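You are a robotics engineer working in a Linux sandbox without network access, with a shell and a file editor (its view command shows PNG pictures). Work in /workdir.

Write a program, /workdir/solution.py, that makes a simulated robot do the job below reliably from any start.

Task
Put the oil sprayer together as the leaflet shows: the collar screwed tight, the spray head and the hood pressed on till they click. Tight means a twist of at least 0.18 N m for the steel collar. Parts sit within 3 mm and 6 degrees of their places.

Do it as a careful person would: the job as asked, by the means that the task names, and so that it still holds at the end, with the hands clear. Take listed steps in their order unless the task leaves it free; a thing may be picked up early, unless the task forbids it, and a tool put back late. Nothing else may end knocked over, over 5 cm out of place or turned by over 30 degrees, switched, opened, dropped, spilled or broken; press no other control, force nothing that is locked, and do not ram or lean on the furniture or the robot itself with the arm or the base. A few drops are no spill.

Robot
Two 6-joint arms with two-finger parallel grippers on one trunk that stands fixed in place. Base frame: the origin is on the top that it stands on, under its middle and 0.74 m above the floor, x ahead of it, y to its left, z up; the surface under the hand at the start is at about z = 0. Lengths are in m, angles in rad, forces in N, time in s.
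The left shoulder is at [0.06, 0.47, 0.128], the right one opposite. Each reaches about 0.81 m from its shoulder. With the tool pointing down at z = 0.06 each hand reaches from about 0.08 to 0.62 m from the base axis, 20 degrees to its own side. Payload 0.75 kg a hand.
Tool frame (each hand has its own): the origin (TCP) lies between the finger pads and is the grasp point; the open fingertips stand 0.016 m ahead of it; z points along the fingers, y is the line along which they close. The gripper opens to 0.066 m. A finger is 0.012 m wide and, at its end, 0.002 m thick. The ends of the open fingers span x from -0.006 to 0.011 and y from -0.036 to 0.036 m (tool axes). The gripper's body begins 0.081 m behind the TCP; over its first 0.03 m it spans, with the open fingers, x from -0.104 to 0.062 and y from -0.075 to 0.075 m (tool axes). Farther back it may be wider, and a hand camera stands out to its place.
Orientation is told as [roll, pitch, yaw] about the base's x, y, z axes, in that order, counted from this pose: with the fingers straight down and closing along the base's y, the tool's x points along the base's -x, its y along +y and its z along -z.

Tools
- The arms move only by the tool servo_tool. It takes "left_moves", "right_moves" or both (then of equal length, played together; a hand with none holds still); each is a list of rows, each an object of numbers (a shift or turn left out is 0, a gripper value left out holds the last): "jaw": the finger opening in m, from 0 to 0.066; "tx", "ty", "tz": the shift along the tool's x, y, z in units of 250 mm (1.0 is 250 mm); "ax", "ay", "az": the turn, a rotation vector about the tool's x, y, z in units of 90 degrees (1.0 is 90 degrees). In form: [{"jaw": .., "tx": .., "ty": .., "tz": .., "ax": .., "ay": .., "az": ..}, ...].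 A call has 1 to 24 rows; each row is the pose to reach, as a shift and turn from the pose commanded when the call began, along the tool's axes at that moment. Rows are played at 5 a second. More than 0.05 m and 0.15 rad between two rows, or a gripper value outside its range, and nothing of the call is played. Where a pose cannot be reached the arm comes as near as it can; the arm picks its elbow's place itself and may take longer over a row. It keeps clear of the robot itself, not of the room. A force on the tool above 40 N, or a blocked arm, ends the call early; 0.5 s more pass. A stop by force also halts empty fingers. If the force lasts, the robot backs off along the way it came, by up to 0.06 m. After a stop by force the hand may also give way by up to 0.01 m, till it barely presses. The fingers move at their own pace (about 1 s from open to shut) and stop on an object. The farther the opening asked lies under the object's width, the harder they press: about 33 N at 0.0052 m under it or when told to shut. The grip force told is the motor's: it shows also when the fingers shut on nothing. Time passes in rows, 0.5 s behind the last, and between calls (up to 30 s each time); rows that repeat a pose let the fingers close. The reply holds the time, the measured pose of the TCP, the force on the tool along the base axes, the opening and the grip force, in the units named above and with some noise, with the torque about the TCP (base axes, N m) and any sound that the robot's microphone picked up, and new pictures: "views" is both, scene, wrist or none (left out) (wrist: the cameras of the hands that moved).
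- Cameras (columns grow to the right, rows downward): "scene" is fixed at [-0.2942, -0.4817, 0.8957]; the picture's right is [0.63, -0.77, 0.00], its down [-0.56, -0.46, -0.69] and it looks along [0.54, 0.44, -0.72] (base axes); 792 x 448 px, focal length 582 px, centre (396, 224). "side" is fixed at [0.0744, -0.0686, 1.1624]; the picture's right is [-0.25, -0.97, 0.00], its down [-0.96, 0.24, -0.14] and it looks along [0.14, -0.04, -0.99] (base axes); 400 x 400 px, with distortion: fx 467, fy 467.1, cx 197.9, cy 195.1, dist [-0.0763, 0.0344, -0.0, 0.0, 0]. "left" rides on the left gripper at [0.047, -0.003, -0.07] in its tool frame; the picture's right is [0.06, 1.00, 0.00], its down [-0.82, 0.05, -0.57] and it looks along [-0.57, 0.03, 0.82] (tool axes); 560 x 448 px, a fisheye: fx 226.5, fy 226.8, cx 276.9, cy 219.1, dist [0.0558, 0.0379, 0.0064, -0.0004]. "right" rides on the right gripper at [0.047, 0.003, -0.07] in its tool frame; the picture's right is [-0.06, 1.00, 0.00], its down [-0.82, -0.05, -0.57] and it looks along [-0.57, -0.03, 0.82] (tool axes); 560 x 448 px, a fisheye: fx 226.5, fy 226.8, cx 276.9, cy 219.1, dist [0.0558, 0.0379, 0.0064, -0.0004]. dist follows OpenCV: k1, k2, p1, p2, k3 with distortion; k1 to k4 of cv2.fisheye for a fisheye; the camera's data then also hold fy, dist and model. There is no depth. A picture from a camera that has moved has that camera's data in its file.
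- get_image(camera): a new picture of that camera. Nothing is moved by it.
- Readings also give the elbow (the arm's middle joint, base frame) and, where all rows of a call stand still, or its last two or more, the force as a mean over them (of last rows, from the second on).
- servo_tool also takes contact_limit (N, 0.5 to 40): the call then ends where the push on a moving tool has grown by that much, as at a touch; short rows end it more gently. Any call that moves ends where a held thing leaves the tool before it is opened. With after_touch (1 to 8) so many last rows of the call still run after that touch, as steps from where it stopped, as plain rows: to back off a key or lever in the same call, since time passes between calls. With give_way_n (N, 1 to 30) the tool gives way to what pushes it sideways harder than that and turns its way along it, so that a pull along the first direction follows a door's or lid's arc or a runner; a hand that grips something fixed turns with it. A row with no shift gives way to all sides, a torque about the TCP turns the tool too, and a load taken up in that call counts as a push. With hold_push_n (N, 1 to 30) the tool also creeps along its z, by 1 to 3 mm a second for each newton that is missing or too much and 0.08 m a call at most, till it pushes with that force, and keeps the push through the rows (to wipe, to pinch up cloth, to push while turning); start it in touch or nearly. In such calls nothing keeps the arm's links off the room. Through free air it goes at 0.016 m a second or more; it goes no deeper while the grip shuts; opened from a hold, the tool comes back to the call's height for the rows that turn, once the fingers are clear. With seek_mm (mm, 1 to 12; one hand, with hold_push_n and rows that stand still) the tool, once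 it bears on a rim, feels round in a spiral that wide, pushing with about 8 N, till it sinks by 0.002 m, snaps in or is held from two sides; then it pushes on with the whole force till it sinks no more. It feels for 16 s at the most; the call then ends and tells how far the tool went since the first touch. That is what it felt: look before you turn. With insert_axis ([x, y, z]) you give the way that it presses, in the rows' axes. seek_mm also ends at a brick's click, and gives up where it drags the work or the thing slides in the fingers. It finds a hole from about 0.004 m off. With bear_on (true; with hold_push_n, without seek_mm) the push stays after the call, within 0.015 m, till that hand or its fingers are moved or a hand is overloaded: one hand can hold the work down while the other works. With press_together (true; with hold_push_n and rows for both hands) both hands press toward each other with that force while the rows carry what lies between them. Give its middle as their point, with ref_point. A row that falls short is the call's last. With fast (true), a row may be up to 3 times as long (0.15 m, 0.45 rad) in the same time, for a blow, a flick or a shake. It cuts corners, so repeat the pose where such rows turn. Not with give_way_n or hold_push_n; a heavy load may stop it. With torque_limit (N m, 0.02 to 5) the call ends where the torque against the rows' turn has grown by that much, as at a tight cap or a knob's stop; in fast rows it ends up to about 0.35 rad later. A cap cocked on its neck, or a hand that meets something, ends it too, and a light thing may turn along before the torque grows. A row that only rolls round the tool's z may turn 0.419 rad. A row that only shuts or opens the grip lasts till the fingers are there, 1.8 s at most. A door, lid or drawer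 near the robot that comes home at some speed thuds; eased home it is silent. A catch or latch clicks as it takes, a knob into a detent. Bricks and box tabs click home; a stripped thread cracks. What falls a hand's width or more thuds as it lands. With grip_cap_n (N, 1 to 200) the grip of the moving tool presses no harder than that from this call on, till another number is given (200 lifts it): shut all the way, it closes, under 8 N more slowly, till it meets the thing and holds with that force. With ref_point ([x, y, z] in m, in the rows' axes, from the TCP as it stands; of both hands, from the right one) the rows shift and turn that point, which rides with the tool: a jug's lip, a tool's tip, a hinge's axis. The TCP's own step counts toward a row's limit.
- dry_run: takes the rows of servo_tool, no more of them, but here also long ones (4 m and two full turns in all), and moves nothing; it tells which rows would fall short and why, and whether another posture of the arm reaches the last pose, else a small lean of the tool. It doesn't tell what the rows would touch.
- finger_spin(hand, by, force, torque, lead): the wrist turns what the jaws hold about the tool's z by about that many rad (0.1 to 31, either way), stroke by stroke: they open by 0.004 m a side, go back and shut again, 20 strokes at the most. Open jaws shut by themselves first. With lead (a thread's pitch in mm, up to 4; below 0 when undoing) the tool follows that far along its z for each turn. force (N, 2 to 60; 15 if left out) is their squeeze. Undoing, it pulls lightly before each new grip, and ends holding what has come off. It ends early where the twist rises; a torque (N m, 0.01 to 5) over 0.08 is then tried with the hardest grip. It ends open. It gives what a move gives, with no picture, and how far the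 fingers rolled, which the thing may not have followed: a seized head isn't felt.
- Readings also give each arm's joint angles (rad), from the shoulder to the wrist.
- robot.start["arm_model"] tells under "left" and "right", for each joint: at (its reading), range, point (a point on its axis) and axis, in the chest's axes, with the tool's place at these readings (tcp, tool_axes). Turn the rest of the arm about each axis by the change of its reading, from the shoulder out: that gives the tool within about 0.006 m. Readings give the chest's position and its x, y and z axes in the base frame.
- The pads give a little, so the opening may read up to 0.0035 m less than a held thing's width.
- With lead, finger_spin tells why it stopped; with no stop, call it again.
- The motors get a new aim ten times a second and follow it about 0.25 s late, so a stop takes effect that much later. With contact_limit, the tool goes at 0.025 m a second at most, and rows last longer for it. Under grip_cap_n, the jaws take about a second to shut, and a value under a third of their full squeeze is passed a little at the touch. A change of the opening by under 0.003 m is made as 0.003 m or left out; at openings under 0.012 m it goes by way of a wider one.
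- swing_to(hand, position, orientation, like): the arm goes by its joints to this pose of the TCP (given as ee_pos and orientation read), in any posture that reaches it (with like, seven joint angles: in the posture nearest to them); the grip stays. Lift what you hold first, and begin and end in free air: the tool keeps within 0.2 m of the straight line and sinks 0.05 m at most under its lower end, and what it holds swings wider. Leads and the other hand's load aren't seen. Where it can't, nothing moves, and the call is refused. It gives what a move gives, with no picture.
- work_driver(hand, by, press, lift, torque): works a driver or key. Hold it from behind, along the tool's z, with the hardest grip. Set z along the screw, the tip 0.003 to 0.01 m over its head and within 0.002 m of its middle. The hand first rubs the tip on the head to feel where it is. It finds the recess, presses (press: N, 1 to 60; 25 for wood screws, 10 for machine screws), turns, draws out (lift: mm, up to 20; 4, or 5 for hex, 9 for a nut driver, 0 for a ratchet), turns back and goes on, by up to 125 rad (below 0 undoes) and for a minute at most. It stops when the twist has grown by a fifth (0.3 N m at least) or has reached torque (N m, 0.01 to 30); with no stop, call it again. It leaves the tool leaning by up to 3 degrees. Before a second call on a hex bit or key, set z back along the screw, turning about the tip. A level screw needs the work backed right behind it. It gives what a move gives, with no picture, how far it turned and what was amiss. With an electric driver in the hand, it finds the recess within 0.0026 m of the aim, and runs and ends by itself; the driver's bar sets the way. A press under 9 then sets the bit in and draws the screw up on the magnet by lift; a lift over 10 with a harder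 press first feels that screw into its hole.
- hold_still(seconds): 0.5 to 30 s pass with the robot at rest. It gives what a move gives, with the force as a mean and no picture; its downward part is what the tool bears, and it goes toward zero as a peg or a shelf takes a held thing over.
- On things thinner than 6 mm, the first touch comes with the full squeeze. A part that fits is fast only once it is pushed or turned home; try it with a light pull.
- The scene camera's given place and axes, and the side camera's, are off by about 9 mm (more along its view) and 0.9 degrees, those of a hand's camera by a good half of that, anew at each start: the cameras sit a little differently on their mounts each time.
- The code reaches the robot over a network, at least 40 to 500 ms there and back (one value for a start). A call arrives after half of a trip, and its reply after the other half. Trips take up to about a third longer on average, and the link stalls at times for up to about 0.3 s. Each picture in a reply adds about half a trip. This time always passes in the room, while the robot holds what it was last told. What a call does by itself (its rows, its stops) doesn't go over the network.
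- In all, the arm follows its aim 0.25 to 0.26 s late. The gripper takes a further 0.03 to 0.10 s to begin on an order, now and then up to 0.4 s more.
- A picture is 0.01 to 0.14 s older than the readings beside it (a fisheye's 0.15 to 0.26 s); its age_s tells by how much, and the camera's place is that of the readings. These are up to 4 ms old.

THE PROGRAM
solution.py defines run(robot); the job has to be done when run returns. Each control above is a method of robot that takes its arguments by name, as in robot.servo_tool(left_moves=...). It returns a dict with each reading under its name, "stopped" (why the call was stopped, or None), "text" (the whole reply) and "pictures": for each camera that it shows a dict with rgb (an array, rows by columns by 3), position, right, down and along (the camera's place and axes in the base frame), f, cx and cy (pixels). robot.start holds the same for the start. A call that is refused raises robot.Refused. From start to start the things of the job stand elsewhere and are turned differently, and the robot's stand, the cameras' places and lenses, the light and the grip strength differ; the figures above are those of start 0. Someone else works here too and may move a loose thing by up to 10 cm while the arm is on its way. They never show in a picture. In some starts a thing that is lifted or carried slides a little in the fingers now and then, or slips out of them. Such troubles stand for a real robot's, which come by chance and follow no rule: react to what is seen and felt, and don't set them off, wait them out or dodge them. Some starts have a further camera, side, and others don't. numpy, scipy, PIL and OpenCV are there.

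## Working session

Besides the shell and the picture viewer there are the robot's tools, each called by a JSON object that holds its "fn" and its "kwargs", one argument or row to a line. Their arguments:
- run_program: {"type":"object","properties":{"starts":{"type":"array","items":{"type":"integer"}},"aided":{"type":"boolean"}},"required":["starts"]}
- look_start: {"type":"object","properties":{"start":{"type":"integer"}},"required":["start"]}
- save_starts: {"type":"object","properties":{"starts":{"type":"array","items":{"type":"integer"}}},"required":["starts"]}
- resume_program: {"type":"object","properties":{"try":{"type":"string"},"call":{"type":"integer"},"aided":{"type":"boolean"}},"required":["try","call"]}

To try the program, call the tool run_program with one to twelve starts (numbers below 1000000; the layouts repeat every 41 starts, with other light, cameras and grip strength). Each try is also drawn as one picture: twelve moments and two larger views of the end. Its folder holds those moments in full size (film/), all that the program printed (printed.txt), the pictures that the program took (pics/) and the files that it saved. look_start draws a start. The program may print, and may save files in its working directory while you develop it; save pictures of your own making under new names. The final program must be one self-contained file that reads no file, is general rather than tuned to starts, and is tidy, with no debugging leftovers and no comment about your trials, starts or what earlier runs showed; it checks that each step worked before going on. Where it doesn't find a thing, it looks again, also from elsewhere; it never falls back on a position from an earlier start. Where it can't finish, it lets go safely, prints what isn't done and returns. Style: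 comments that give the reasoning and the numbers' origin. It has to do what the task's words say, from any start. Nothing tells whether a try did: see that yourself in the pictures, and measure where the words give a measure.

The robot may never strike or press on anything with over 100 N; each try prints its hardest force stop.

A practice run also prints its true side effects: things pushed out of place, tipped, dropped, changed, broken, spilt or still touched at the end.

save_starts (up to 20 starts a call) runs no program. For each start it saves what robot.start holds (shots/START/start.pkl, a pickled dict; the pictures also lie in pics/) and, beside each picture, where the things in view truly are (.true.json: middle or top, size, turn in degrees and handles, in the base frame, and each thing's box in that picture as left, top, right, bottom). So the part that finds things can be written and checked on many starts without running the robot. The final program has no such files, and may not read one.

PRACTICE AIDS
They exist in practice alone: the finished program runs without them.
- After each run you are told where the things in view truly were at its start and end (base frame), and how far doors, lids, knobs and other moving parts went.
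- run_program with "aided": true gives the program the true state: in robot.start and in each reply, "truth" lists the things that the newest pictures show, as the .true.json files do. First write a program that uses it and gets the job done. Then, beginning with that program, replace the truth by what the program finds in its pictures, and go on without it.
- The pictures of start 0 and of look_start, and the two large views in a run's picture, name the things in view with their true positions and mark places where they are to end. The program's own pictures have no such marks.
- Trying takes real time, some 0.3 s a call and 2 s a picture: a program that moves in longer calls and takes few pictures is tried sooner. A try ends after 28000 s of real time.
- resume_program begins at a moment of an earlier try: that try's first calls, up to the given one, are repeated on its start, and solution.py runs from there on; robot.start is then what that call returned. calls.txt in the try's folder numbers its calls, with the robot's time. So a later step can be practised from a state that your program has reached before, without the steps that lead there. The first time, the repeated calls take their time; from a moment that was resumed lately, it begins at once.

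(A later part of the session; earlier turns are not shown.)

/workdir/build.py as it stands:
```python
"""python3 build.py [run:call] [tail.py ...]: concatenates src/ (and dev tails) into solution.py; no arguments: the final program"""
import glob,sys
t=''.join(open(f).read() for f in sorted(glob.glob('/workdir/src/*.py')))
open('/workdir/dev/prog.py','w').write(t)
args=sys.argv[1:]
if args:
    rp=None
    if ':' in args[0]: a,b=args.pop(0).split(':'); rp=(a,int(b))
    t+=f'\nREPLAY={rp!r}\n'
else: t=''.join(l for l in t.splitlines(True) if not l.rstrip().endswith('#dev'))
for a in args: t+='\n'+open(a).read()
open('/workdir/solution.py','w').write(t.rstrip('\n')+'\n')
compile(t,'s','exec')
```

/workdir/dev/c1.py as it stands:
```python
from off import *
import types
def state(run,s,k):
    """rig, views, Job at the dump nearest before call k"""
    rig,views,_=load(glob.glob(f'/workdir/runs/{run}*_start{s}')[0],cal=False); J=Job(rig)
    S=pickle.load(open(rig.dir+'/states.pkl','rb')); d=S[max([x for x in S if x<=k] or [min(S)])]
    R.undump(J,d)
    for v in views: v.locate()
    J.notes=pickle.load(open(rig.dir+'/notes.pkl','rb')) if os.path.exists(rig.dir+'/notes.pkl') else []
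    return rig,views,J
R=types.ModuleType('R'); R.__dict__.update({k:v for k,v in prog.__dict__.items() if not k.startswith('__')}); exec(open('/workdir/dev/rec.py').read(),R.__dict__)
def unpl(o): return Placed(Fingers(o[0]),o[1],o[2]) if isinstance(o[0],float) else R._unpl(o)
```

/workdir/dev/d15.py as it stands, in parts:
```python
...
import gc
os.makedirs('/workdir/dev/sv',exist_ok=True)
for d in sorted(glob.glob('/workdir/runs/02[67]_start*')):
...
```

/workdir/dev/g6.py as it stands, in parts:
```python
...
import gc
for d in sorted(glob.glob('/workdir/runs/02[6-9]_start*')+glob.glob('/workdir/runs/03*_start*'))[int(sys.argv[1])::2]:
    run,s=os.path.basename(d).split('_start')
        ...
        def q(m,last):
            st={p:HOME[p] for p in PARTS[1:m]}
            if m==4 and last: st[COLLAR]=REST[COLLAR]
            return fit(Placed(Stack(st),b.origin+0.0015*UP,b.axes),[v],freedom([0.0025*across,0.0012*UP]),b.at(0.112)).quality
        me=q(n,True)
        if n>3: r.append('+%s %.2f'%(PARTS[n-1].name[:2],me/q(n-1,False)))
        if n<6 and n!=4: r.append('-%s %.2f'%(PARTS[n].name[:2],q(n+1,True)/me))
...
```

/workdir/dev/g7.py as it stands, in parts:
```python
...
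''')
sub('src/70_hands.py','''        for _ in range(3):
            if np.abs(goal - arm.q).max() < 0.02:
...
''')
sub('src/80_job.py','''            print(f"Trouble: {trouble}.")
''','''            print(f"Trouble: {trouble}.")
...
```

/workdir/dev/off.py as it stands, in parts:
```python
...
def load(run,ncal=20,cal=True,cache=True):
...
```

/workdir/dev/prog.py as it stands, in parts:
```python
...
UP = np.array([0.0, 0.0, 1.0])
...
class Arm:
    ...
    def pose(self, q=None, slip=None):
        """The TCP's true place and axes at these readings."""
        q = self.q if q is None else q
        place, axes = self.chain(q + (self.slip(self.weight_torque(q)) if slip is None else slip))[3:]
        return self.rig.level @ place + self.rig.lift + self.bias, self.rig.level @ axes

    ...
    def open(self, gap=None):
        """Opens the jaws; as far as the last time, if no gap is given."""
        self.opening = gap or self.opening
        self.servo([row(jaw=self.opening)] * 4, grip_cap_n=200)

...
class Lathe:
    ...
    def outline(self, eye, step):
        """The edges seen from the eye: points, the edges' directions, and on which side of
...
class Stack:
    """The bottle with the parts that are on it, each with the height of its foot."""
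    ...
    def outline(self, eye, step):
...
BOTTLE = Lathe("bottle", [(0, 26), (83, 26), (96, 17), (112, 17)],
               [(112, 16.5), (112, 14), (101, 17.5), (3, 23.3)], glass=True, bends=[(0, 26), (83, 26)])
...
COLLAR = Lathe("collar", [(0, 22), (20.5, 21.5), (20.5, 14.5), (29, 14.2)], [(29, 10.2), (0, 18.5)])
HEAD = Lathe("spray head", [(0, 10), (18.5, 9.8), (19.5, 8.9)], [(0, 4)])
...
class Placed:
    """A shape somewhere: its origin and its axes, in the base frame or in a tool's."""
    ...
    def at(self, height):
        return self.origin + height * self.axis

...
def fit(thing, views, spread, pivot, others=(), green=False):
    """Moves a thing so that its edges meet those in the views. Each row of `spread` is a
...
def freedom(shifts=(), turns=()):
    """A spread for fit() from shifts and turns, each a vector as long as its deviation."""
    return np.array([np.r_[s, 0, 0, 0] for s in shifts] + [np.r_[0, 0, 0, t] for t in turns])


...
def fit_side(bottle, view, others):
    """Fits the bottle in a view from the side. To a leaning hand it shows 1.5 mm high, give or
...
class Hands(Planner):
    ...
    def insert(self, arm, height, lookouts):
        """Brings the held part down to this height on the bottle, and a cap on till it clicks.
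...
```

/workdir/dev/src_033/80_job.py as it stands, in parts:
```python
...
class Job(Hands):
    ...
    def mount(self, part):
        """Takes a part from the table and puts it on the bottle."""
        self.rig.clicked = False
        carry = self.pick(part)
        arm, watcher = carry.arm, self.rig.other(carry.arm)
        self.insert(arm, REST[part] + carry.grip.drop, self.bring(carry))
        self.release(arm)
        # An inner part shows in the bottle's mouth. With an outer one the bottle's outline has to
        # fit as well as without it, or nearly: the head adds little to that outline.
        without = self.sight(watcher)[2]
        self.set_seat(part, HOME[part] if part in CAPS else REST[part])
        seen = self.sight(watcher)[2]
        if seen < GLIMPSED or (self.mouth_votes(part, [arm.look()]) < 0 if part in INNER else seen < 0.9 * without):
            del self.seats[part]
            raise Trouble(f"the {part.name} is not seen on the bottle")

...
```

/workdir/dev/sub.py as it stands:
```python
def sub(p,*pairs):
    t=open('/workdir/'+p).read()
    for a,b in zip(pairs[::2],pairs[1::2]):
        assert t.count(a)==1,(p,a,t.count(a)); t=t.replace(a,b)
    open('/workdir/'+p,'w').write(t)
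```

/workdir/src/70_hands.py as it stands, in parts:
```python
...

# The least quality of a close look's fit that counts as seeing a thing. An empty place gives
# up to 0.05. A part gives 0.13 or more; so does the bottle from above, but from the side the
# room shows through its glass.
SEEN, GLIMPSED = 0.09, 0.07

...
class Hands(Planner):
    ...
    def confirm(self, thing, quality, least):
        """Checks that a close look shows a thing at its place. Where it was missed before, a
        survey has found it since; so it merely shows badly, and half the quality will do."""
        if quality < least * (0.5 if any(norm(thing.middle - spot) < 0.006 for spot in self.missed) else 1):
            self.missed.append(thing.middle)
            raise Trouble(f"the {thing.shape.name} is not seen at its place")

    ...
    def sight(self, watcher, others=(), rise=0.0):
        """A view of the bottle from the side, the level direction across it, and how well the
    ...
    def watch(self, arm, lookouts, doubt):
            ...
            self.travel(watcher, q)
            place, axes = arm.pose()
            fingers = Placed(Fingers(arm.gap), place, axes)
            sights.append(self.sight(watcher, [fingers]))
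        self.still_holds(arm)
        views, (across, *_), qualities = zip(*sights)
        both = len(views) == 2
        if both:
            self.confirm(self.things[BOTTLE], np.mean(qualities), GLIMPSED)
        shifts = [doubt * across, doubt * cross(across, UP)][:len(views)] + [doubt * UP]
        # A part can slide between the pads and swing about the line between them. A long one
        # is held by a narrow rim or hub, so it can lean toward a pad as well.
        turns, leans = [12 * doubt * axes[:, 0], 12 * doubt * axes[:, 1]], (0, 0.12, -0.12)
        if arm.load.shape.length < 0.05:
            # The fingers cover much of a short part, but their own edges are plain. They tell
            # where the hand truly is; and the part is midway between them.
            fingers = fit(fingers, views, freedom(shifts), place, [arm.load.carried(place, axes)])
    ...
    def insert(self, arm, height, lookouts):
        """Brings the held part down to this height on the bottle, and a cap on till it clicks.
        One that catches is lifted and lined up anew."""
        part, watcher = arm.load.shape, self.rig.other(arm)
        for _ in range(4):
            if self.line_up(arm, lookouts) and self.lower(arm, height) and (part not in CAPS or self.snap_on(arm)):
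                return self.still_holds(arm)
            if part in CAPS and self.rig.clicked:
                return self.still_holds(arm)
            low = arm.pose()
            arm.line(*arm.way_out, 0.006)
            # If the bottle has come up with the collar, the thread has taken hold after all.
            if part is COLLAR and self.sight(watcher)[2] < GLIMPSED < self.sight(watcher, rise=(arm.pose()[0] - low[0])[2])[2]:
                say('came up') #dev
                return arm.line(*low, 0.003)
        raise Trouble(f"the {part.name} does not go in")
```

```bash
cd /workdir/dev; python3 - <<'E'
import sys; sys.path.insert(0,'/workdir/dev')
from sub import sub
sub('dev/g6.py',"return fit(Placed(Stack(st),b.origin+0.0015*UP,b.axes),[v],freedom([0.0025*across,0.0012*UP]),b.at(0.112)).quality","return fit_side(Placed(Stack(st),b.origin,b.axes),v,[]).quality","if n>3: r.append('+%s %.2f'","r.append('q %.3f'%me)\n        if n>3: r.append('+%s %.2f'","glob.glob('/workdir/runs/02[6-9]_start*')","glob.glob('/workdir/runs/02[7]_start*')")
E
(python3 g6.py 0 > /tmp/g6a.txt & python3 g6.py 1 > /tmp/g6b.txt; wait); cat /tmp/g6a.txt /tmp/g6b.txt
```

```text
027 122 q 0.154 -co 0.72 | q 0.140 +co 2.83 | q 0.168 +sp 1.12 -ho 0.84 | q 0.272 +ho 1.80
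027 124 q 0.180 -co 0.53 | q 0.150 +co 3.68 | q 0.170 +sp 1.06 -ho 0.53 | q 0.183 +ho 2.45
027 126 
027 128 q 0.241 -co 0.35 | q 0.250 +co 4.58 | q 0.165 +sp 1.01 -ho 0.86 | q 0.200 +ho 1.40
030 130 q 0.231 -co 0.40 | q 0.149 +co 2.57 | q 0.169 +sp 1.04 -ho 0.70 | q 0.275 +ho 4.87
030 132 q 0.112 -co 0.96 | q 0.153 +co 2.33 | q 0.187 +sp 0.93 -ho 0.73 | q 0.207 +ho 2.45
030 137 q 0.198 -co 0.67 | q 0.132 +co 2.12
031 133 q 0.246 -co 0.35 | q 0.197 +co 3.13 | q 0.147 +sp 1.13 -ho 0.64 | q 0.248 +ho 4.97
031 135 q 0.160 -co 0.87 | q 0.183 +co 2.36 | q 0.169 +sp 1.19 -ho 0.66 | q 0.261 +ho 2.99
031 137 q 0.185 -co 0.88 | q 0.157 +co 1.90 | q 0.177 +sp 1.08 -ho 0.89 | q 0.247 +ho 1.97
031 140 q 0.156 -co 0.81 | q 0.207 +co 2.03 | q 0.166 +sp 1.03 -ho 0.82 | q 0.222 +ho 1.77
032 142 q 0.136 -co 0.66 | q 0.201 +co 2.08 | q 0.169 +sp 1.01 -ho 0.64 | q 0.246 +ho 1.88
032 144 q 0.150 -co 0.75 | q 0.205 +co 1.87 | q 0.200 +sp 1.08 -ho 0.45 | q 0.265 +ho 2.02
032 146 q 0.196 -co 0.39 | q 0.216 +co 1.91 | q 0.194 +sp 1.03 -ho 0.77 | q 0.150 +ho 1.20
033 148 q 0.130 -co 0.86 | q 0.087 +co 1.21 | q 0.215 +co 1.92 | q 0.149 +sp 1.20 -ho 0.66 | q 0.245 +ho 2.84
033 150 q 0.219 -co 0.34 | q 0.186 +co 4.15 | q 0.211 +sp 1.02 -ho 0.81 | q 0.274 +ho 3.00
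033 152 q 0.130 -co 0.85 | q 0.254 +co 2.93 | q 0.186 +sp 1.13 -ho 0.75 | q 0.257 +ho 2.54
033 154 q 0.179 -co 0.85 | q 0.147 +co 3.71 | q 0.152 +sp 1.13 -ho 0.83 | q 0.163 +ho 1.79
027 123 q 0.232 -co 0.23 | q 0.191 +co 2.65 | q 0.172 +sp 1.17 -ho 0.59 | q 0.212 +ho 2.51
027 125 q 0.100 -co 0.53 | q 0.188 +co 4.81 | q 0.156 +sp 1.15 -ho 0.43 | q 0.211 +ho 1.98
027 127 q 0.146 -co 0.76 | q 0.153 +co 1.84 | q 0.185 +sp 1.14 -ho 0.81 | q 0.209 +ho 2.40
027 129 q 0.166 -co 0.72 | q 0.184 +co 3.29 | q 0.171 +sp 1.13 -ho 0.75 | q 0.236 +ho 2.92
030 131 q 0.200 -co 0.48 | q 0.211 +co 2.97 | q 0.153 +sp 1.05 -ho 0.71 | q 0.268 +ho 4.36
030 133 
030 138 q 0.188 -co 0.79 | q 0.206 +co 2.36 | q 0.171 +sp 0.98 -ho 0.48 | q 0.244 +ho 3.22
031 134 q 0.184 -co 0.71 | q 0.214 +co 4.87 | q 0.147 +sp 1.04 -ho 0.84 | q 0.265 +ho 1.83
031 136 q 0.160 -co 0.40 | q 0.178 +co 2.89 | q 0.145 +sp 1.09 -ho 0.69 | q 0.300 +ho 3.19
031 139 q 0.158 -co 0.56 | q 0.138 +co 2.77 | q 0.180 +sp 1.04 -ho 0.72 | q 0.278 +ho 3.33
032 141 q 0.236 -co 0.28 | q 0.209 +co 2.01 | q 0.165 +sp 1.07 -ho 0.79 | q 0.172 +ho 1.38
032 143 q 0.163 -co 0.52 | q 0.249 +co 4.56 | q 0.173 +sp 1.13 -ho 0.72 | q 0.215 +ho 2.67
032 145 q 0.146 -co 0.57 | q 0.180 +co 3.04 | q 0.181 +sp 0.98 -ho 0.88 | q 0.171 +ho 1.72
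032 147 q 0.143 -co 0.77 | q 0.198 +co 3.13 | q 0.198 +sp 1.17 -ho 0.60 | q 0.227 +ho 1.77
033 149 q 0.212 -co 0.49 | q 0.197 +co 2.45 | q 0.202 +sp 0.97 -ho 0.59 | q 0.193 +ho 1.67
033 151 q 0.196 -co 0.35 | q 0.136 +co 2.32 | q 0.185 +sp 1.05 -ho 0.85 | q 0.295 +ho 4.05
033 153 q 0.190 -co 0.45 | q 0.171 +co 2.23 | q 0.153 +sp 1.18 -ho 0.42 | q 0.191 +ho 1.71
```

```bash
cd /workdir && cat > /tmp/e.py <<'E'
import sys; sys.path.insert(0,'/workdir/dev')
from sub import sub
sub('src/70_hands.py','''# The least quality of a close look's fit that counts as seeing a thing. An empty place gives
# up to 0.05. A part gives 0.13 or more; so does the bottle from above, but from the side the
# room shows through its glass.
''','''# The least quality of a close look's fit that counts as seeing a thing: an empty place gives
# about 0.05, the thing 0.13 or more. Less will do for the bottle in a single view, as the
# room shows through its glass.
''','self.confirm(self.things[BOTTLE], np.mean(qualities), GLIMPSED)','self.confirm(self.things[BOTTLE], np.mean(qualities), SEEN)',
'''            if part is COLLAR and self.sight(watcher)[2] < GLIMPSED < self.sight(watcher, rise=(arm.pose()[0] - low[0])[2])[2]:
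''','''            if part is COLLAR and self.sight(watcher, rise=(arm.pose()[0] - low[0])[2])[2] > 1.2 * self.sight(watcher)[2]:
''')
sub('src/80_job.py','''        # An inner part shows in the bottle's mouth. With an outer one the bottle's outline has to
        # fit as well as without it, or nearly: the head adds little to that outline.
        without = self.sight(watcher)[2]
''','''        # An inner part shows in the bottle's mouth. With an outer one the bottle's outline has to
        # fit better than without it; or nearly as well with the head, which adds little to it.
        without = self.sight(watcher)[2] * (0.85 if part is HEAD else 1)
''','else seen < 0.9 * without)','else seen < without)')
E
python3 /tmp/e.py; python3 build.py dev/rec.py dev/main.py; cat dev/c3.py
```

```text
"""c3.py RUN START:call[,call] ... : draws the held part's fits noted at these calls, upright"""
from c1 import *
ims=[];lab=[]
for a in sys.argv[2:]:
    s,ks=a.split(':'); rig,views,J=state(sys.argv[1],s,999)
    for k in map(int,ks.split(',')):
        for kk,tag,name,seen,was,others,n in J.notes:
            if kk==k and tag.startswith('watch'):
                th=unpl(seen); b=unpl(others[1])
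                for v in [v for v in views if v.k<=k][-max(n,1):]:
                    v.locate(); v.free
                    sg=[x for x in J.notes if x[0]==v.k and x[1]=='sight'][0]; v.centre=v.centre+sg[4][1]-sg[3][1]
                    ims.append(crop(v,th.origin,227*0.04/norm(v.centre-th.origin),390,[np.concatenate(outline_pts(th,v,0.003)),np.concatenate(outline_pts(b,v,0.003))],1.3)[::-1,::-1].copy()); lab.append(f'{s} {k} {tag} {name[:6]} {th.quality:.2f}')
show(ims,4,labels=lab)
```

{"fn": "run_program", "kwargs": {
  "starts": [155,156,157,158,159,160,161]
}}

```text
start 155: the program ran to its end; ended at 711 s after 310 calls; force stops 0; side effects: none; picture: runs/034_start155/film.png
truly, at the start (base frame, m): glass sprayer bottle middle [0.261, 0.101, 0.068], turned 94.0 degrees; steel filter tube middle [0.349, 0.235, 0.059], turned 157.0 degrees; white spray pump middle [0.388, 0.113, 0.024], turned -162.0 degrees; steel collar middle [0.399, -0.03, 0.027], turned -166.0 degrees; green spray head middle [0.203, -0.126, 0.022], turned -21.0 degrees; pale green hood middle [0.366, -0.148, 0.032], turned -165.0 degrees; drying block middle [0.288, 0.219, 0.032], turned -89.0 degrees; small maple board middle [0.292, 0.055, 0.006], turned -89.0 degrees; oil sprayer leaflet middle [0.581, 0.048, 0.133], turned -90.0 degrees
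truly, at the end (base frame, m): glass sprayer bottle middle [0.208, 0.019, 0.068], turned 146.0 degrees; steel filter tube middle [0.209, 0.019, 0.079], turned 117.0 degrees; white spray pump middle [0.208, 0.019, 0.098], turned -73.0 degrees; steel collar middle [0.208, 0.019, 0.125], turned -96.0 degrees; green spray head middle [0.208, 0.019, 0.157], turned -6.0 degrees; pale green hood middle [0.208, 0.019, 0.152], turned -90.0 degrees; drying block middle [0.288, 0.219, 0.032], turned -89.0 degrees; small maple board middle [0.292, 0.054, 0.006], turned -89.0 degrees
The oil sprayer is put together.

start 156: the program ran to its end; ended at 881 s after 342 calls; force stops 0; side effects: none; picture: runs/034_start156/film.png
truly, at the start (base frame, m): glass sprayer bottle middle [0.168, 0.05, 0.068], turned -90.0 degrees; steel filter tube middle [0.234, 0.115, 0.059], turned 154.0 degrees; white spray pump middle [0.245, -0.009, 0.023], turned -35.0 degrees; steel collar middle [0.32, 0.058, 0.027], turned -167.0 degrees; green spray head middle [0.09, 0.061, 0.022], turned -103.0 degrees; pale green hood middle [0.295, -0.133, 0.032], turned 42.0 degrees; oil sprayer leaflet middle [0.472, 0.041, 0.133], turned -93.0 degrees; drying block middle [0.208, 0.215, 0.032], turned -90.0 degrees; small maple board middle [0.208, 0.05, 0.006], turned -90.0 degrees
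truly, at the end (base frame, m): glass sprayer bottle middle [0.303, -0.019, 0.068], turned -46.0 degrees; steel filter tube middle [0.303, -0.019, 0.079], turned 148.0 degrees; white spray pump middle [0.303, -0.02, 0.098], turned 143.0 degrees; steel collar middle [0.303, -0.019, 0.125], turned -41.0 degrees; green spray head middle [0.303, -0.019, 0.157], turned -12.0 degrees; pale green hood middle [0.303, -0.019, 0.152], turned 57.0 degrees; drying block middle [0.208, 0.215, 0.032], turned -90.0 degrees; small maple board middle [0.208, 0.05, 0.006], turned -90.0 degrees
Trouble: the collar is not seen at its place.
The oil sprayer is put together.

start 157: the program ran to its end; ended at 781 s after 307 calls; force stops 0; side effects: none; picture: runs/034_start157/film.png
truly, at the start (base frame, m): glass sprayer bottle middle [0.296, -0.344, 0.068], turned 19.0 degrees; steel filter tube middle [0.358, -0.044, 0.059], turned 81.0 degrees; white spray pump middle [0.368, 0.007, 0.023], turned -164.0 degrees; steel collar middle [0.316, -0.19, 0.027], turned -99.0 degrees; green spray head middle [0.169, 0.086, 0.022], turned 27.0 degrees; pale green hood middle [0.234, -0.275, 0.032], turned -100.0 degrees; oil sprayer leaflet middle [0.515, -0.102, 0.133], turned -91.0 degrees; small maple board middle [0.258, -0.1, 0.006], turned -90.0 degrees
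truly, at the end (base frame, m): glass sprayer bottle middle [0.166, -0.03, 0.068], turned 9.0 degrees; steel filter tube middle [0.167, -0.031, 0.079], turned 39.0 degrees; white spray pump middle [0.166, -0.031, 0.098], turned -57.0 degrees; steel collar middle [0.166, -0.03, 0.125], turned -130.0 degrees; green spray head middle [0.166, -0.031, 0.157], turned -108.0 degrees; pale green hood middle [0.166, -0.03, 0.152], turned -103.0 degrees; small maple board middle [0.258, -0.1, 0.006], turned -90.0 degrees; drying block middle [0.258, 0.065, 0.032], turned -90.0 degrees; herb rub tin middle [-0.012, 0.665, 0.012], turned -79.0 degrees; oil sprayer leaflet middle [0.515, -0.102, 0.133], turned -91.0 degrees
The oil sprayer is put together.

start 158: the program ran to its end; ended at 694 s after 280 calls; force stops 0; side effects: none; picture: runs/034_start158/film.png
truly, at the start (base frame, m): glass sprayer bottle middle [0.343, -0.288, 0.068], turned 153.0 degrees; steel filter tube middle [0.339, 0.057, 0.059], turned -161.0 degrees; white spray pump middle [0.341, 0.131, 0.023], turned 169.0 degrees; steel collar middle [0.283, -0.137, 0.027], turned 56.0 degrees; green spray head middle [0.172, -0.146, 0.022], turned -125.0 degrees; pale green hood middle [0.329, 0.001, 0.032], turned -88.0 degrees; oil sprayer leaflet middle [0.541, -0.074, 0.133], turned -90.0 degrees; drying block middle [0.285, 0.143, 0.032], turned -91.0 degrees; small maple board middle [0.282, -0.022, 0.006], turned -91.0 degrees
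truly, at the end (base frame, m): glass sprayer bottle middle [0.202, 0.021, 0.068], turned 153.0 degrees; steel filter tube middle [0.203, 0.021, 0.079], turned -155.0 degrees; white spray pump middle [0.203, 0.02, 0.098], turned -100.0 degrees; steel collar middle [0.202, 0.021, 0.125], turned -77.0 degrees; green spray head middle [0.203, 0.021, 0.157], turned -95.0 degrees; pale green hood middle [0.202, 0.021, 0.152], turned -74.0 degrees; drying block middle [0.285, 0.143, 0.032], turned -91.0 degrees
The oil sprayer is put together.

start 159: the program ran to its end; ended at 682 s after 286 calls; force stops 0; side effects: none; picture: runs/034_start159/film.png
truly, at the start (base frame, m): glass sprayer bottle middle [0.168, -0.062, 0.068], turned 14.0 degrees; steel filter tube middle [0.297, 0.115, 0.059], turned -41.0 degrees; white spray pump middle [0.225, 0.051, 0.023], turned -78.0 degrees; steel collar middle [0.287, -0.08, 0.027], turned 102.0 degrees; green spray head middle [0.106, 0.044, 0.022], turned 19.0 degrees; pale green hood middle [0.279, -0.198, 0.032], turned 155.0 degrees; oil sprayer leaflet middle [0.469, 0.021, 0.133], turned -90.0 degrees; drying block middle [0.204, 0.144, 0.032], turned -89.0 degrees; small maple board middle [0.207, -0.021, 0.006], turned -89.0 degrees
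truly, at the end (base frame, m): glass sprayer bottle middle [0.262, -0.004, 0.068], turned 69.0 degrees; steel filter tube middle [0.262, -0.003, 0.079], turned -68.0 degrees; white spray pump middle [0.262, -0.004, 0.098], turned 156.0 degrees; steel collar middle [0.262, -0.004, 0.125], turned 73.0 degrees; green spray head middle [0.262, -0.004, 0.157], turned 4.0 degrees; pale green hood middle [0.262, -0.004, 0.152], turned -180.0 degrees; drying block middle [0.204, 0.144, 0.032], turned -89.0 degrees
The oil sprayer is put together.

start 160: the program ran to its end; ended at 727 s after 312 calls; force stops 0; side effects: none; picture: runs/034_start160/film.png
truly, at the start (base frame, m): glass sprayer bottle middle [0.263, 0.082, 0.068], turned -92.0 degrees; steel filter tube middle [0.391, 0.068, 0.059], turned 168.0 degrees; white spray pump middle [0.393, 0.136, 0.023], turned -169.0 degrees; steel collar middle [0.311, -0.005, 0.027], turned 75.0 degrees; green spray head middle [0.185, -0.068, 0.022], turned 100.0 degrees; pale green hood middle [0.384, -0.152, 0.032], turned -143.0 degrees; drying block middle [0.308, 0.246, 0.032], turned -92.0 degrees; small maple board middle [0.303, 0.081, 0.006], turned -92.0 degrees; oil sprayer leaflet middle [0.572, 0.104, 0.133], turned -90.0 degrees
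truly, at the end (base frame, m): glass sprayer bottle middle [0.243, 0.032, 0.068], turned -114.0 degrees; steel filter tube middle [0.244, 0.031, 0.079], turned 153.0 degrees; white spray pump middle [0.244, 0.032, 0.098], turned -56.0 degrees; steel collar middle [0.243, 0.032, 0.125], turned 53.0 degrees; green spray head middle [0.244, 0.032, 0.157], turned 115.0 degrees; pale green hood middle [0.243, 0.032, 0.152], turned -113.0 degrees; drying block middle [0.308, 0.246, 0.032], turned -92.0 degrees; small maple board middle [0.303, 0.081, 0.006], turned -92.0 degrees
The oil sprayer is put together.

start 161: the program ran to its end; ended at 731 s after 295 calls; force stops 0; side effects: none; picture: runs/034_start161/film.png
truly, at the start (base frame, m): glass sprayer bottle middle [0.215, -0.003, 0.068], turned -89.0 degrees; steel filter tube middle [0.374, -0.057, 0.059], turned 24.0 degrees; white spray pump middle [0.337, 0.097, 0.023], turned 68.0 degrees; steel collar middle [0.29, 0.004, 0.027], turned 73.0 degrees; green spray head middle [0.165, -0.079, 0.022], turned -169.0 degrees; pale green hood middle [0.29, -0.185, 0.032], turned -148.0 degrees; drying block middle [0.251, 0.163, 0.032], turned -89.0 degrees; oil sprayer leaflet middle [0.526, 0.012, 0.133], turned -91.0 degrees; small maple board middle [0.255, -0.002, 0.006], turned -89.0 degrees
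truly, at the end (base frame, m): glass sprayer bottle middle [0.216, -0.001, 0.068], turned -89.0 degrees; steel filter tube middle [0.216, -0.001, 0.079], turned 59.0 degrees; white spray pump middle [0.217, -0.001, 0.098], turned -51.0 degrees; steel collar middle [0.216, -0.001, 0.125], turned 78.0 degrees; green spray head middle [0.217, -0.001, 0.157], turned -20.0 degrees; pale green hood middle [0.216, -0.001, 0.152], turned -178.0 degrees; drying block middle [0.251, 0.163, 0.032], turned -89.0 degrees
The oil sprayer is put together.
```

```bash
cd /workdir; python3 dev/sum.py 034; grep -h "twist" runs/034_start155/out.txt | tail -8; cat dev/fault.py; cat dev/main.py
```

```text
start155 min sight [0.08, 0.08, 0.11] over ['0.12'] 
   filter: w0.23/0.2 L-0(21N) off1.5 L+6 w0.24/0.5 L-4 sf off0.3 L+2 L-2(15N) L+1 L-0 L+2 L-1(18N) 
   pump: w0.25/1.1 L-1 off0.4 L-1 L+1 L+1 L+1 L-1 L-2 L+1 
   collar: sf w0.18/1.0 neck0.16[-0.6,-0.6,0.,] L-0 off0.7 L-0 L-1 L-1 L+2 sf stop@12.70 t0.08 t0.09 t0.03 t0.11 t0.13 t0.19 t0.24 t0.24 t0.27 t0.31 t0.32 t0.3 t0.33 t0.33 t0.39 t0.47 
   spray: w0.28/0.2 L+0 sf off0.4 L+1 P12T@135.6 
   hood: w0.20/0.2 L-2 off0.8 L-3 L-0(19N) L-1 P12T@119.9
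start156 min sight [0.05, 0.09, 0.1] over ['0.14'] 
   filter: w0.26/0.6 L-6(22N) sf off0.8 sf L-1 L-1 L+2 L-1 L-0 L+0 
   pump: w0.23/0.7 L-0 off0.3 L+0 L+1 L-1 L+1 L+0 L-1 L+2 
   collar: 
   ![142] TROUBLE the collar is not seen at its place 
   collar: w0.20/3.7 neck0.09[-0.,0.4,0.,] L-3(23N) off0.6 L+2(14N) L+2 L-2(21N) L+2 L+7(19N) w0.21/3.9 neck0.10[0.8,-0.4,0.,] off0.7 L-0(15N) L-1 L+0 L+1(22N) stop@12.64 t0.23 t0.18 t0.26 t0.34 t0.44 t0.56 
   spray: w0.34/1.6 L-2 off0.2 L+1(17N) P12T@135.6 
   hood: w0.26/2.0 L+0 off0.9 sf L-4 L+1(15N) sf L+0 P12T@119.9
start157 min sight [0.1, 0.13, 0.13] over ['0.17'] 
   filter: w0.23/0.9 L-1 off1.5 sf L-1 L+0 L+0 L+1 L-0 L-1 
   pump: w0.21/0.6 L+0 off0.3 L-1 L+1 L+0 L+1 L+0 L+0 L+1 
   collar: w0.19/2.1 neck0.12[0.7,0.7,0.,] L-2 off0.8 L+0 L+1 sf L+1 L+1(19N) stop@12.89 t0.13 t0.31 t0.29 t0.34 t0.36 t0.37 t0.39 t0.39 t0.4 t0.37 t0.34 t0.3 t0.28 t0.28 t0.25 t0.02 stop@12.92 t0.11 t0.39 
   spray: w0.16/1.2 L-5 sf off0.2 L+1 P12T@136.8 
   hood: w0.30/0.3 L-3 off0.4 L+1 L-1 L+2 L-2(16N) P12T@120.3
start158 min sight [0.06, 0.11, 0.12] over ['0.10'] 
   filter: w0.27/0.3 L-1 off0.2 L-3(17N) L+0 L+0 L+0 L+1 L-0 
   pump: w0.28/0.6 L-1 off0.7 L+0 L-1(17N) L+2 L-0 L-0 L+0 L-0 
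   collar: w0.18/3.8 neck0.13[-0.5,-0.7,0.,] L+1 off0.3 L+0 L-1 L+3 L+1(14N) sf stop@13.58 t0.22 t0.36 t0.46 
   spray: w0.20/0.3 L-4 off0.7 L+0 P12T@135.7 
   hood: w0.34/2.0 L-2 off0.7 L+2 L-3 L+1(15N) P12T@119.9
start159 min sight [0.04, 0.09, 0.1] over ['0.21'] 
   filter: w0.21/0.5 L-0 off0.5 L-0 L-4 L+2 L+1 L+1 L+0 
   pump: w0.27/1.7 L-1 off1.0 L+1 L-0 L+0 L+1 L+1 L-0 L+1 
   collar: w0.22/2.4 neck0.11[-0.8,0.1,0.,] L-1 off0.8 L+0 L-1 L+2 L+3 stop@12.77 t0.14 t0.25 t0.31 t0.31 t0.37 t0.44 t0.45 t0.51 
   spray: w0.33/1.7 L-0(16N) off0.6 L+0(25N) P12T@135.6 
   hood: w0.13/1.3 off1.7 L+1 L+1 L-0 L+1 P12T@120.6
start160 min sight [0.04, 0.09, 0.12] over ['0.19'] sf 
   filter: w0.24/0.6 L-3 off0.7 L-1 L-2 L+3 L+0 L-2 L-2 
   pump: w0.21/3.1 L-0 off0.4 L-1 L+3 L-2 L+0 L+2 L+1 L-0 
   collar: w0.21/3.1 neck0.10[0.7,-0.7,0.,] L-5(18N) off0.5 sf L+1(17N) L-2 L+0(14N) L+3 sf stop@12.73 t0.12 t0.2 t0.31 t0.26 t0.29 t0.36 t0.42 t0.43 t0.39 t0.4 t0.43 t0.53 
   spray: w0.19/2.6 L-2 off0.3 L+1 P12T@135.1 
   hood: w0.23/1.3 L-2 off0.4 sf L+2 L-4 sf L+2 L+0 P12T@120.3
start161 min sight [0.07, 0.12, 0.13] over ['0.18'] 
   filter: w0.29/3.0 L-2 sf off0.4 L-3(15N) L-1 L+3 L-0 L-0 L+1 
   pump: w0.20/2.1 L-0 off0.7 L+2 L+1 L-2 L+0 L-1 L-0 L+0 
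   collar: w0.21/1.8 neck0.15[-0.3,0.2,0.,] L-1 off0.3 L+4(16N) L+0 L-1 L+2 stop@12.66 t0.11 t0.33 t0.37 t0.4 t0.34 t0.32 t0.3 t0.28 t0.26 t0.19 t0.07 t0.13 t0.1 t0.14 t0.21 t0.27 stop@12.70 t0.01 t0.3 t0.5 
   spray: w0.27/1.4 sf off0.4 sf L-1(19N) P12T@133.8 
   hood: w0.39/0.5 L-3(19N) off0.9 L+0(18N) L-1 L+1 P12T@119.4
[227] twist 0.27
[228] twist 0.31
[229] twist 0.32
[230] twist 0.3
[231] twist 0.33
[232] twist 0.33
[233] twist 0.39
[234] twist 0.47

# practice only: drops parts on purpose, to try the recovery
_take=Job.take; _rng=None; _left=None
def take(self,carry):
    global _rng,_left
    if _rng is None:
        _rng=np.random.default_rng(int(REC.start['pictures']['scene']['rgb'].sum())); _left=[FILTER]+[PARTS[k] for k in _rng.choice([2,3,4,5],2,replace=False)]
    _take(self,carry); part=carry.held.shape.part; arm=carry.arm
    if part in _left:
        _left.remove(part); spot=list(self.free_spots(part,3))[_rng.integers(3)]
        for _ in range(60):
            tilt=_rng.uniform(0.5,1.3); axes=rz(_rng.uniform(0,6.28))@ry(tilt); goal=Placed(part,spot+(0.012+part.radius+part.length/2*np.cos(tilt))*UP-part.length/2*axes[:,2],axes)
            s=self.stance(arm,tool_poses(goal,arm.load),arm.opening+0.01)
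            if s.cost<5: break
        else: return
        self.travel(arm,s.above); arm.way_out=arm.pose(); arm.line(s.place,s.axes,0.012); self.release(arm); say('FAULT dropped',part.name,spot)
        raise Trouble('dropped on purpose')
Job.take=take
run=recorded(run)
```

View /workdir/runs/034_start156/film.png

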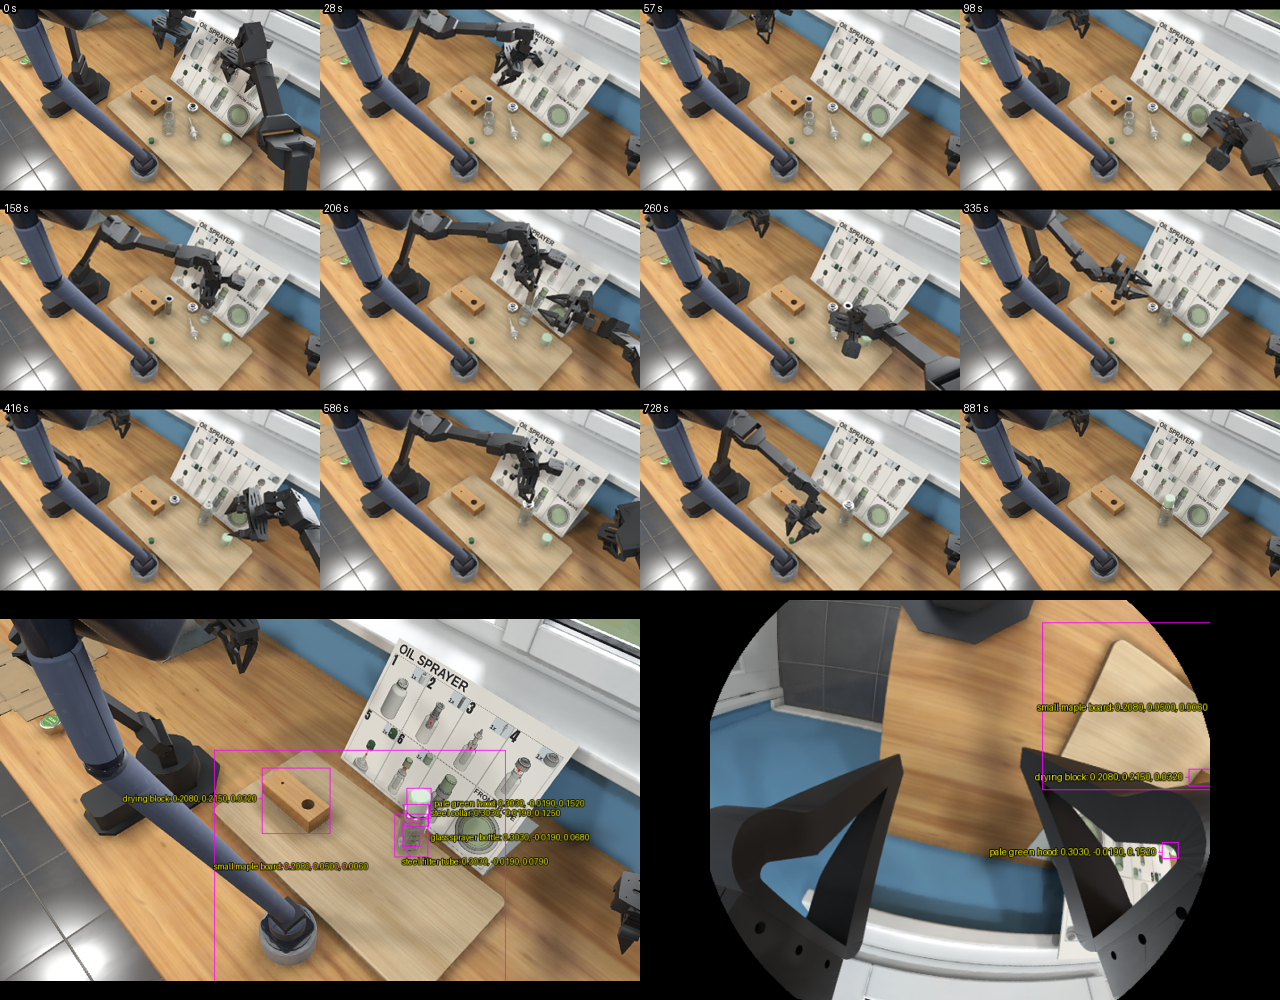

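```bash
cd /workdir/dev && cat > t18.py <<'E'
import pickle,glob,sys,re,collections
import numpy as np
for d in sorted(glob.glob('/workdir/runs/03[2-4]_start*')):
    log=pickle.load(open(d+'/log.pkl','rb'))
    print(d[-12:],[(k,r.get('heard')) for k,(n,kw,r) in enumerate(log) if r.get('heard')])
    if d[-3:] in('157','161'):
        for k,(n,kw,r) in enumerate(log):
            for h in('left','right'):
                m=kw.get(h+'_moves')
                if m and (len(m)==2 and kw.get('grip_cap_n')==200 and abs(m[0]['az'])>0 or 'torque_limit' in kw):
                    o='left' if h=='right' else 'right'
                    print('  ',k,h,'q6 %.3f'%r[h+'_joint angles'][6],'tq',r[h+'_wrist_torque'],'F',r[h+'_force'],'gap',r[h+'_finger_gap'],r[h+'_grasp_force'],np.round(np.array(r[h+'_ee_pos'])*1e3,1),'| other',r[o+'_wrist_torque'],r[o+'_finger_gap'],r[o+'_grasp_force'])
E
python3 t18.py | cut -c1-260
```

```text
032_start141 [(248, 'snap'), (289, 'snap')]
032_start142 [(237, 'snap'), (270, 'snap')]
032_start143 [(226, 'snap'), (266, 'snap')]
032_start144 [(239, 'snap'), (280, 'snap')]
032_start145 [(243, 'snap'), (277, 'snap')]
032_start146 [(257, 'snap'), (293, 'snap')]
032_start147 [(291, 'snap'), (331, 'snap')]
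033_start148 [(396, 'snap'), (427, 'snap')]
033_start149 [(233, 'snap'), (267, 'snap')]
033_start150 [(255, 'snap'), (285, 'snap')]
033_start151 [(286, 'snap'), (321, 'snap')]
033_start152 [(297, 'snap'), (332, 'snap')]
033_start153 [(441, 'snap'), (518, 'snap')]
033_start154 [(240, 'snap'), (274, 'snap')]
034_start155 [(267, 'snap'), (302, 'snap')]
034_start156 [(297, 'snap'), (335, 'snap')]
034_start157 [(265, 'snap'), (300, 'snap')]
   191 left q6 -0.490 tq [0.11, 0.2, 0.07] F [0.1, 4.8, -0.7] gap 0.0421 15.7 [164.  -31.6 138.9] | other [0.06, -0.1, -0.06] 0.0504 27.4
   194 left q6 -0.501 tq [0.46, 0.25, 0.08] F [4.1, -17.5, 8.7] gap 0.0434 15.9 [163.5 -32.4 137.2] | other [-0.14, -0.09, 0.06] 0.0504 27.4
   197 left q6 -0.499 tq [0.16, 0.24, 0.08] F [-0.5, 4.5, 0.1] gap 0.0422 14.2 [162.9 -32.9 137.3] | other [-0.16, -0.1, 0.02] 0.0504 27.5
   200 left q6 -0.501 tq [-0.36, 0.15, 0.02] F [-1.4, 6.7, 0.3] gap 0.0434 16.3 [163.1 -32.8 136.1] | other [-0.22, -0.07, -0.06] 0.0504 27.5
   203 left q6 -0.501 tq [0.48, 0.27, 0.12] F [2.6, -11.8, 7.3] gap 0.0422 14.4 [163.1 -32.5 135.2] | other [0.1, -0.22, 0.07] 0.0504 27.9
   206 left q6 0.948 tq [0.29, 0.12, -0.13] F [2.2, -4.9, 2.5] gap 0.0434 17.1 [163.7 -32.7 134.5] | other [0.21, -0.01, 0.05] 0.0502 27.7
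   207 left q6 0.949 tq [-0.24, -0.26, 0.13] F [-1.3, 6.1, -0.5] gap 0.043 27.7 [163.7 -32.7 134.4] | other [0.12, 0.01, -0.01] 0.0504 27.3
   208 left q6 0.934 tq [0.38, 0.23, 0.31] F [1.8, -10.7, 4.5] gap 0.043 27.8 [163.8 -32.7 134.4] | other [0.16, -0.06, -0.12] 0.0504 27.1
   209 left q6 0.909 tq [-0.43, -0.15, 0.29] F [-3.0, 13.4, -0.4] gap 0.043 27.3 [163.7 -32.7 134.4] | other [0.07, -0.05, -0.19] 0.0504 27.7
   210 left q6 0.887 tq [-0.46, -0.11, 0.34] F [-2.9, 13.2, -0.4] gap 0.043 27.3 [163.7 -32.7 134.5] | other [0.05, -0.09, -0.26] 0.0502 27.9
   211 left q6 0.862 tq [-0.5, -0.13, 0.36] F [-1.4, 13.6, -1.6] gap 0.0432 27.5 [163.8 -33.1 134.5] | other [-0.02, -0.04, -0.37] 0.0502 27.0
   212 left q6 0.840 tq [-0.36, -0.09, 0.37] F [-2.5, 7.0, 0.3] gap 0.0432 27.1 [163.7 -33.1 134.6] | other [0.11, -0.1, -0.29] 0.0501 27.0
   213 left q6 0.812 tq [-0.47, -0.14, 0.39] F [-2.3, 12.0, 0.1] gap 0.0432 27.1 [163.6 -33.2 134.6] | other [-0.01, -0.07, -0.26] 0.0499 26.7
   214 left q6 0.789 tq [0.37, 0.22, 0.39] F [2.0, -10.0, 4.4] gap 0.0432 27.1 [163.7 -33.2 134.7] | other [0.32, -0.15, -0.18] 0.0499 26.1
   215 left q6 0.759 tq [-0.34, -0.17, 0.4] F [-2.8, 6.1, 0.1] gap 0.0432 27.6 [163.5 -33.2 134.6] | other [0.08, -0.08, -0.25] 0.0499 25.9
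   216 left q6 0.738 tq [0.37, 0.15, 0.37] F [2.3, -15.0, 6.2] gap 0.0432 27.3 [163.7 -33.4 134.1] | other [0.13, -0.11, -0.26] 0.0499 26.0
   217 left q6 0.712 tq [-0.37, -0.12, 0.34] F [-1.8, 7.1, -0.3] gap 0.0432 28.0 [163.6 -33.3 134.2] | other [-0.12, -0.04, -0.37] 0.0499 26.5
   218 left q6 0.675 tq [-0.4, -0.12, 0.3] F [-1.1, 7.5, 0.1] gap 0.0432 27.8 [163.7 -33.3 134.1] | other [-0.13, 0.08, -0.37] 0.0499 26.5
   219 left q6 0.654 tq [-0.35, -0.12, 0.28] F [-1.6, 7.4, 0.0] gap 0.0432 27.1 [163.8 -33.4 134.1] | other [-0.28, 0.12, -0.3] 0.0499 26.1
   220 left q6 0.625 tq [-0.22, -0.15, 0.28] F [0.5, -4.4, 0.4] gap 0.043 27.2 [163.7 -33.3 134.1] | other [-0.03, -0.01, -0.3] 0.0499 26.3
   221 left q6 0.606 tq [0.34, 0.15, 0.25] F [0.9, -11.5, 4.5] gap 0.043 27.4 [163.7 -33.3 134. ] | other [-0.07, -0.02, -0.27] 0.0499 26.0
   222 left q6 0.562 tq [-0.36, 0.05, 0.02] F [-2.5, 11.3, 0.1] gap 0.0426 25.4 [163.1 -32.7 134.3] | other [-0.13, 0.04, -0.05] 0.0499 25.8
   225 left q6 1.873 tq [-0.14, -0.11, -0.17] F [1.6, -5.8, 2.8] gap 0.0434 15.9 [164.9 -32.  134. ] | other [-0.14, -0.02, 0.1] 0.0499 26.0
   226 left q6 1.876 tq [-0.54, -0.11, 0.11] F [-2.9, 16.3, -2.2] gap 0.0429 27.4 [164.8 -32.  134.1] | other [-0.2, 0.06, -0.26] 0.0499 26.1
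   227 left q6 1.871 tq [-0.24, -0.07, 0.39] F [-2.5, 8.8, 0.0] gap 0.0429 27.3 [164.9 -32.  134.2] | other [-0.09, -0.05, -0.28] 0.0499 25.8
034_start158 [(239, 'snap'), (273, 'snap')]
034_start159 [(243, 'snap'), (279, 'snap')]
034_start160 [(258, 'snap'), (304, 'snap')]
034_start161 [(252, 'snap'), (287, 'snap')]
   175 left q6 -1.018 tq [0.3, 0.03, 0.04] F [1.4, -6.4, 2.6] gap 0.0429 14.8 [211.4  -3.5 141.7] | other [0.0, 0.06, -0.07] 0.0499 26.0
   178 left q6 -1.030 tq [-0.43, 0.09, 0.14] F [-4.2, 10.9, -1.4] gap 0.0429 14.5 [212.1  -2.8 139. ] | other [-0.06, 0.0, 0.18] 0.0499 26.5
   181 left q6 -1.025 tq [0.55, 0.25, 0.06] F [2.7, -7.8, 2.9] gap 0.042 14.4 [211.8  -3.  138.7] | other [0.03, -0.04, -0.14] 0.0499 26.0
   184 left q6 -1.037 tq [0.0, -0.05, 0.07] F [-3.0, 4.9, 0.1] gap 0.0431 14.8 [212.   -2.6 137.2] | other [-0.04, -0.06, 0.0] 0.0499 25.6
   187 left q6 -1.025 tq [0.06, -0.03, 0.09] F [-1.5, 3.4, -0.3] gap 0.0418 14.8 [211.8  -3.  136.6] | other [0.0, -0.08, -0.03] 0.0499 26.0
   190 left q6 0.661 tq [-0.45, -0.04, -0.19] F [-3.2, 11.3, -0.2] gap 0.0431 14.5 [212.   -2.5 135.8] | other [0.05, 0.08, 0.11] 0.0499 26.0
   191 left q6 0.665 tq [0.56, 0.16, 0.11] F [5.5, -14.6, 9.3] gap 0.0429 25.0 [212.   -2.5 135.8] | other [-0.05, -0.04, -0.11] 0.0499 26.0
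   192 left q6 0.651 tq [0.07, 0.33, 0.33] F [0.9, -2.7, 2.2] gap 0.0429 25.3 [212.   -2.5 135.8] | other [-0.04, -0.07, -0.2] 0.0499 25.6
   193 left q6 0.627 tq [0.02, 0.28, 0.37] F [0.5, -3.1, 0.9] gap 0.0429 25.5 [212.1  -2.5 135.7] | other [0.0, -0.04, -0.21] 0.0499 25.3
   194 left q6 0.599 tq [-0.48, -0.1, 0.4] F [-4.6, 14.1, -1.4] gap 0.0429 25.9 [212.3  -2.5 135.8] | other [0.03, 0.03, 0.0] 0.0499 25.9
   195 left q6 0.579 tq [0.29, 0.27, 0.34] F [0.9, -3.8, 1.5] gap 0.0429 25.6 [212.4  -2.4 135.8] | other [0.14, 0.15, -0.05] 0.0499 25.8
   196 left q6 0.546 tq [0.49, 0.06, 0.32] F [4.4, -13.4, 6.7] gap 0.0429 25.6 [212.9  -3.  135.8] | other [-0.02, 0.01, -0.17] 0.0499 26.2
   197 left q6 0.522 tq [-0.46, -0.12, 0.3] F [-4.1, 12.0, 0.3] gap 0.0429 25.3 [212.7  -2.6 135.9] | other [-0.06, -0.06, -0.11] 0.0499 25.6
   198 left q6 0.499 tq [0.25, 0.26, 0.28] F [0.7, -4.2, 2.0] gap 0.0429 25.2 [212.7  -2.6 135.9] | other [0.15, 0.13, -0.12] 0.0499 25.8
   199 left q6 0.468 tq [0.25, 0.3, 0.26] F [1.8, -4.3, 2.0] gap 0.0429 25.2 [212.7  -2.6 135.8] | other [0.13, 0.15, -0.11] 0.0499 25.9
   200 left q6 0.435 tq [0.48, 0.1, 0.19] F [4.7, -13.1, 8.2] gap 0.0429 25.1 [212.9  -2.8 135.7] | other [-0.02, -0.02, -0.27] 0.0499 25.9
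   201 left q6 0.405 tq [-0.46, -0.06, 0.07] F [-3.9, 12.0, 0.9] gap 0.0425 24.1 [212.5  -2.1 135.6] | other [-0.03, -0.05, -0.09] 0.0499 26.0
   202 left q6 0.389 tq [-0.02, 0.12, 0.13] F [1.2, -3.0, 2.5] gap 0.0422 24.1 [212.5  -2.1 135.5] | other [0.01, 0.03, -0.19] 0.0499 25.5
   203 left q6 0.363 tq [0.49, 0.09, 0.1] F [2.4, -9.2, 6.7] gap 0.042 23.4 [212.5  -2.  135.4] | other [0.0, 0.01, -0.24] 0.0499 26.0
   204 left q6 0.339 tq [0.44, 0.06, 0.14] F [1.8, -4.6, 3.0] gap 0.0418 22.6 [212.5  -2.  135.4] | other [-0.05, 0.0, -0.19] 0.0499 25.8
   205 left q6 0.321 tq [0.4, 0.06, 0.21] F [2.4, -5.5, 2.7] gap 0.0418 22.3 [212.7  -2.2 135.4] | other [-0.05, 0.01, -0.15] 0.0499 25.9
   206 left q6 0.295 tq [-0.34, -0.27, 0.27] F [-3.7, 8.1, -0.3] gap 0.0418 22.9 [212.7  -2.2 135.4] | other [-0.03, -0.03, -0.12] 0.0499 26.2
   209 left q6 1.304 tq [0.24, -0.02, -0.31] F [1.4, -3.7, 3.0] gap 0.042 15.1 [213.   -2.3 135.6] | other [-0.09, -0.06, -0.06] 0.0499 25.6
   210 left q6 1.312 tq [0.1, -0.17, 0.01] F [0.5, 0.4, -0.2] gap 0.0416 25.1 [213.   -2.2 135.6] | other [-0.03, 0.02, -0.02] 0.0499 25.4
   211 left q6 1.311 tq [0.27, 0.36, 0.3] F [1.5, -4.8, 2.3] gap 0.0416 25.4 [213.   -2.2 135.6] | other [0.02, 0.08, -0.16] 0.0499 25.4
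   212 left q6 1.293 tq [0.32, 0.26, 0.5] F [1.5, -2.0, 1.6] gap 0.0416 25.3 [213.4  -2.1 135.7] | other [-0.01, 0.05, -0.24] 0.0499 25.9
```

```bash
cd /workdir && rm -rf dev/src_034 && cp -r src dev/src_034 && python3 build.py dev/rec.py dev/fault.py dev/main.py
```

```text
(no output)
```

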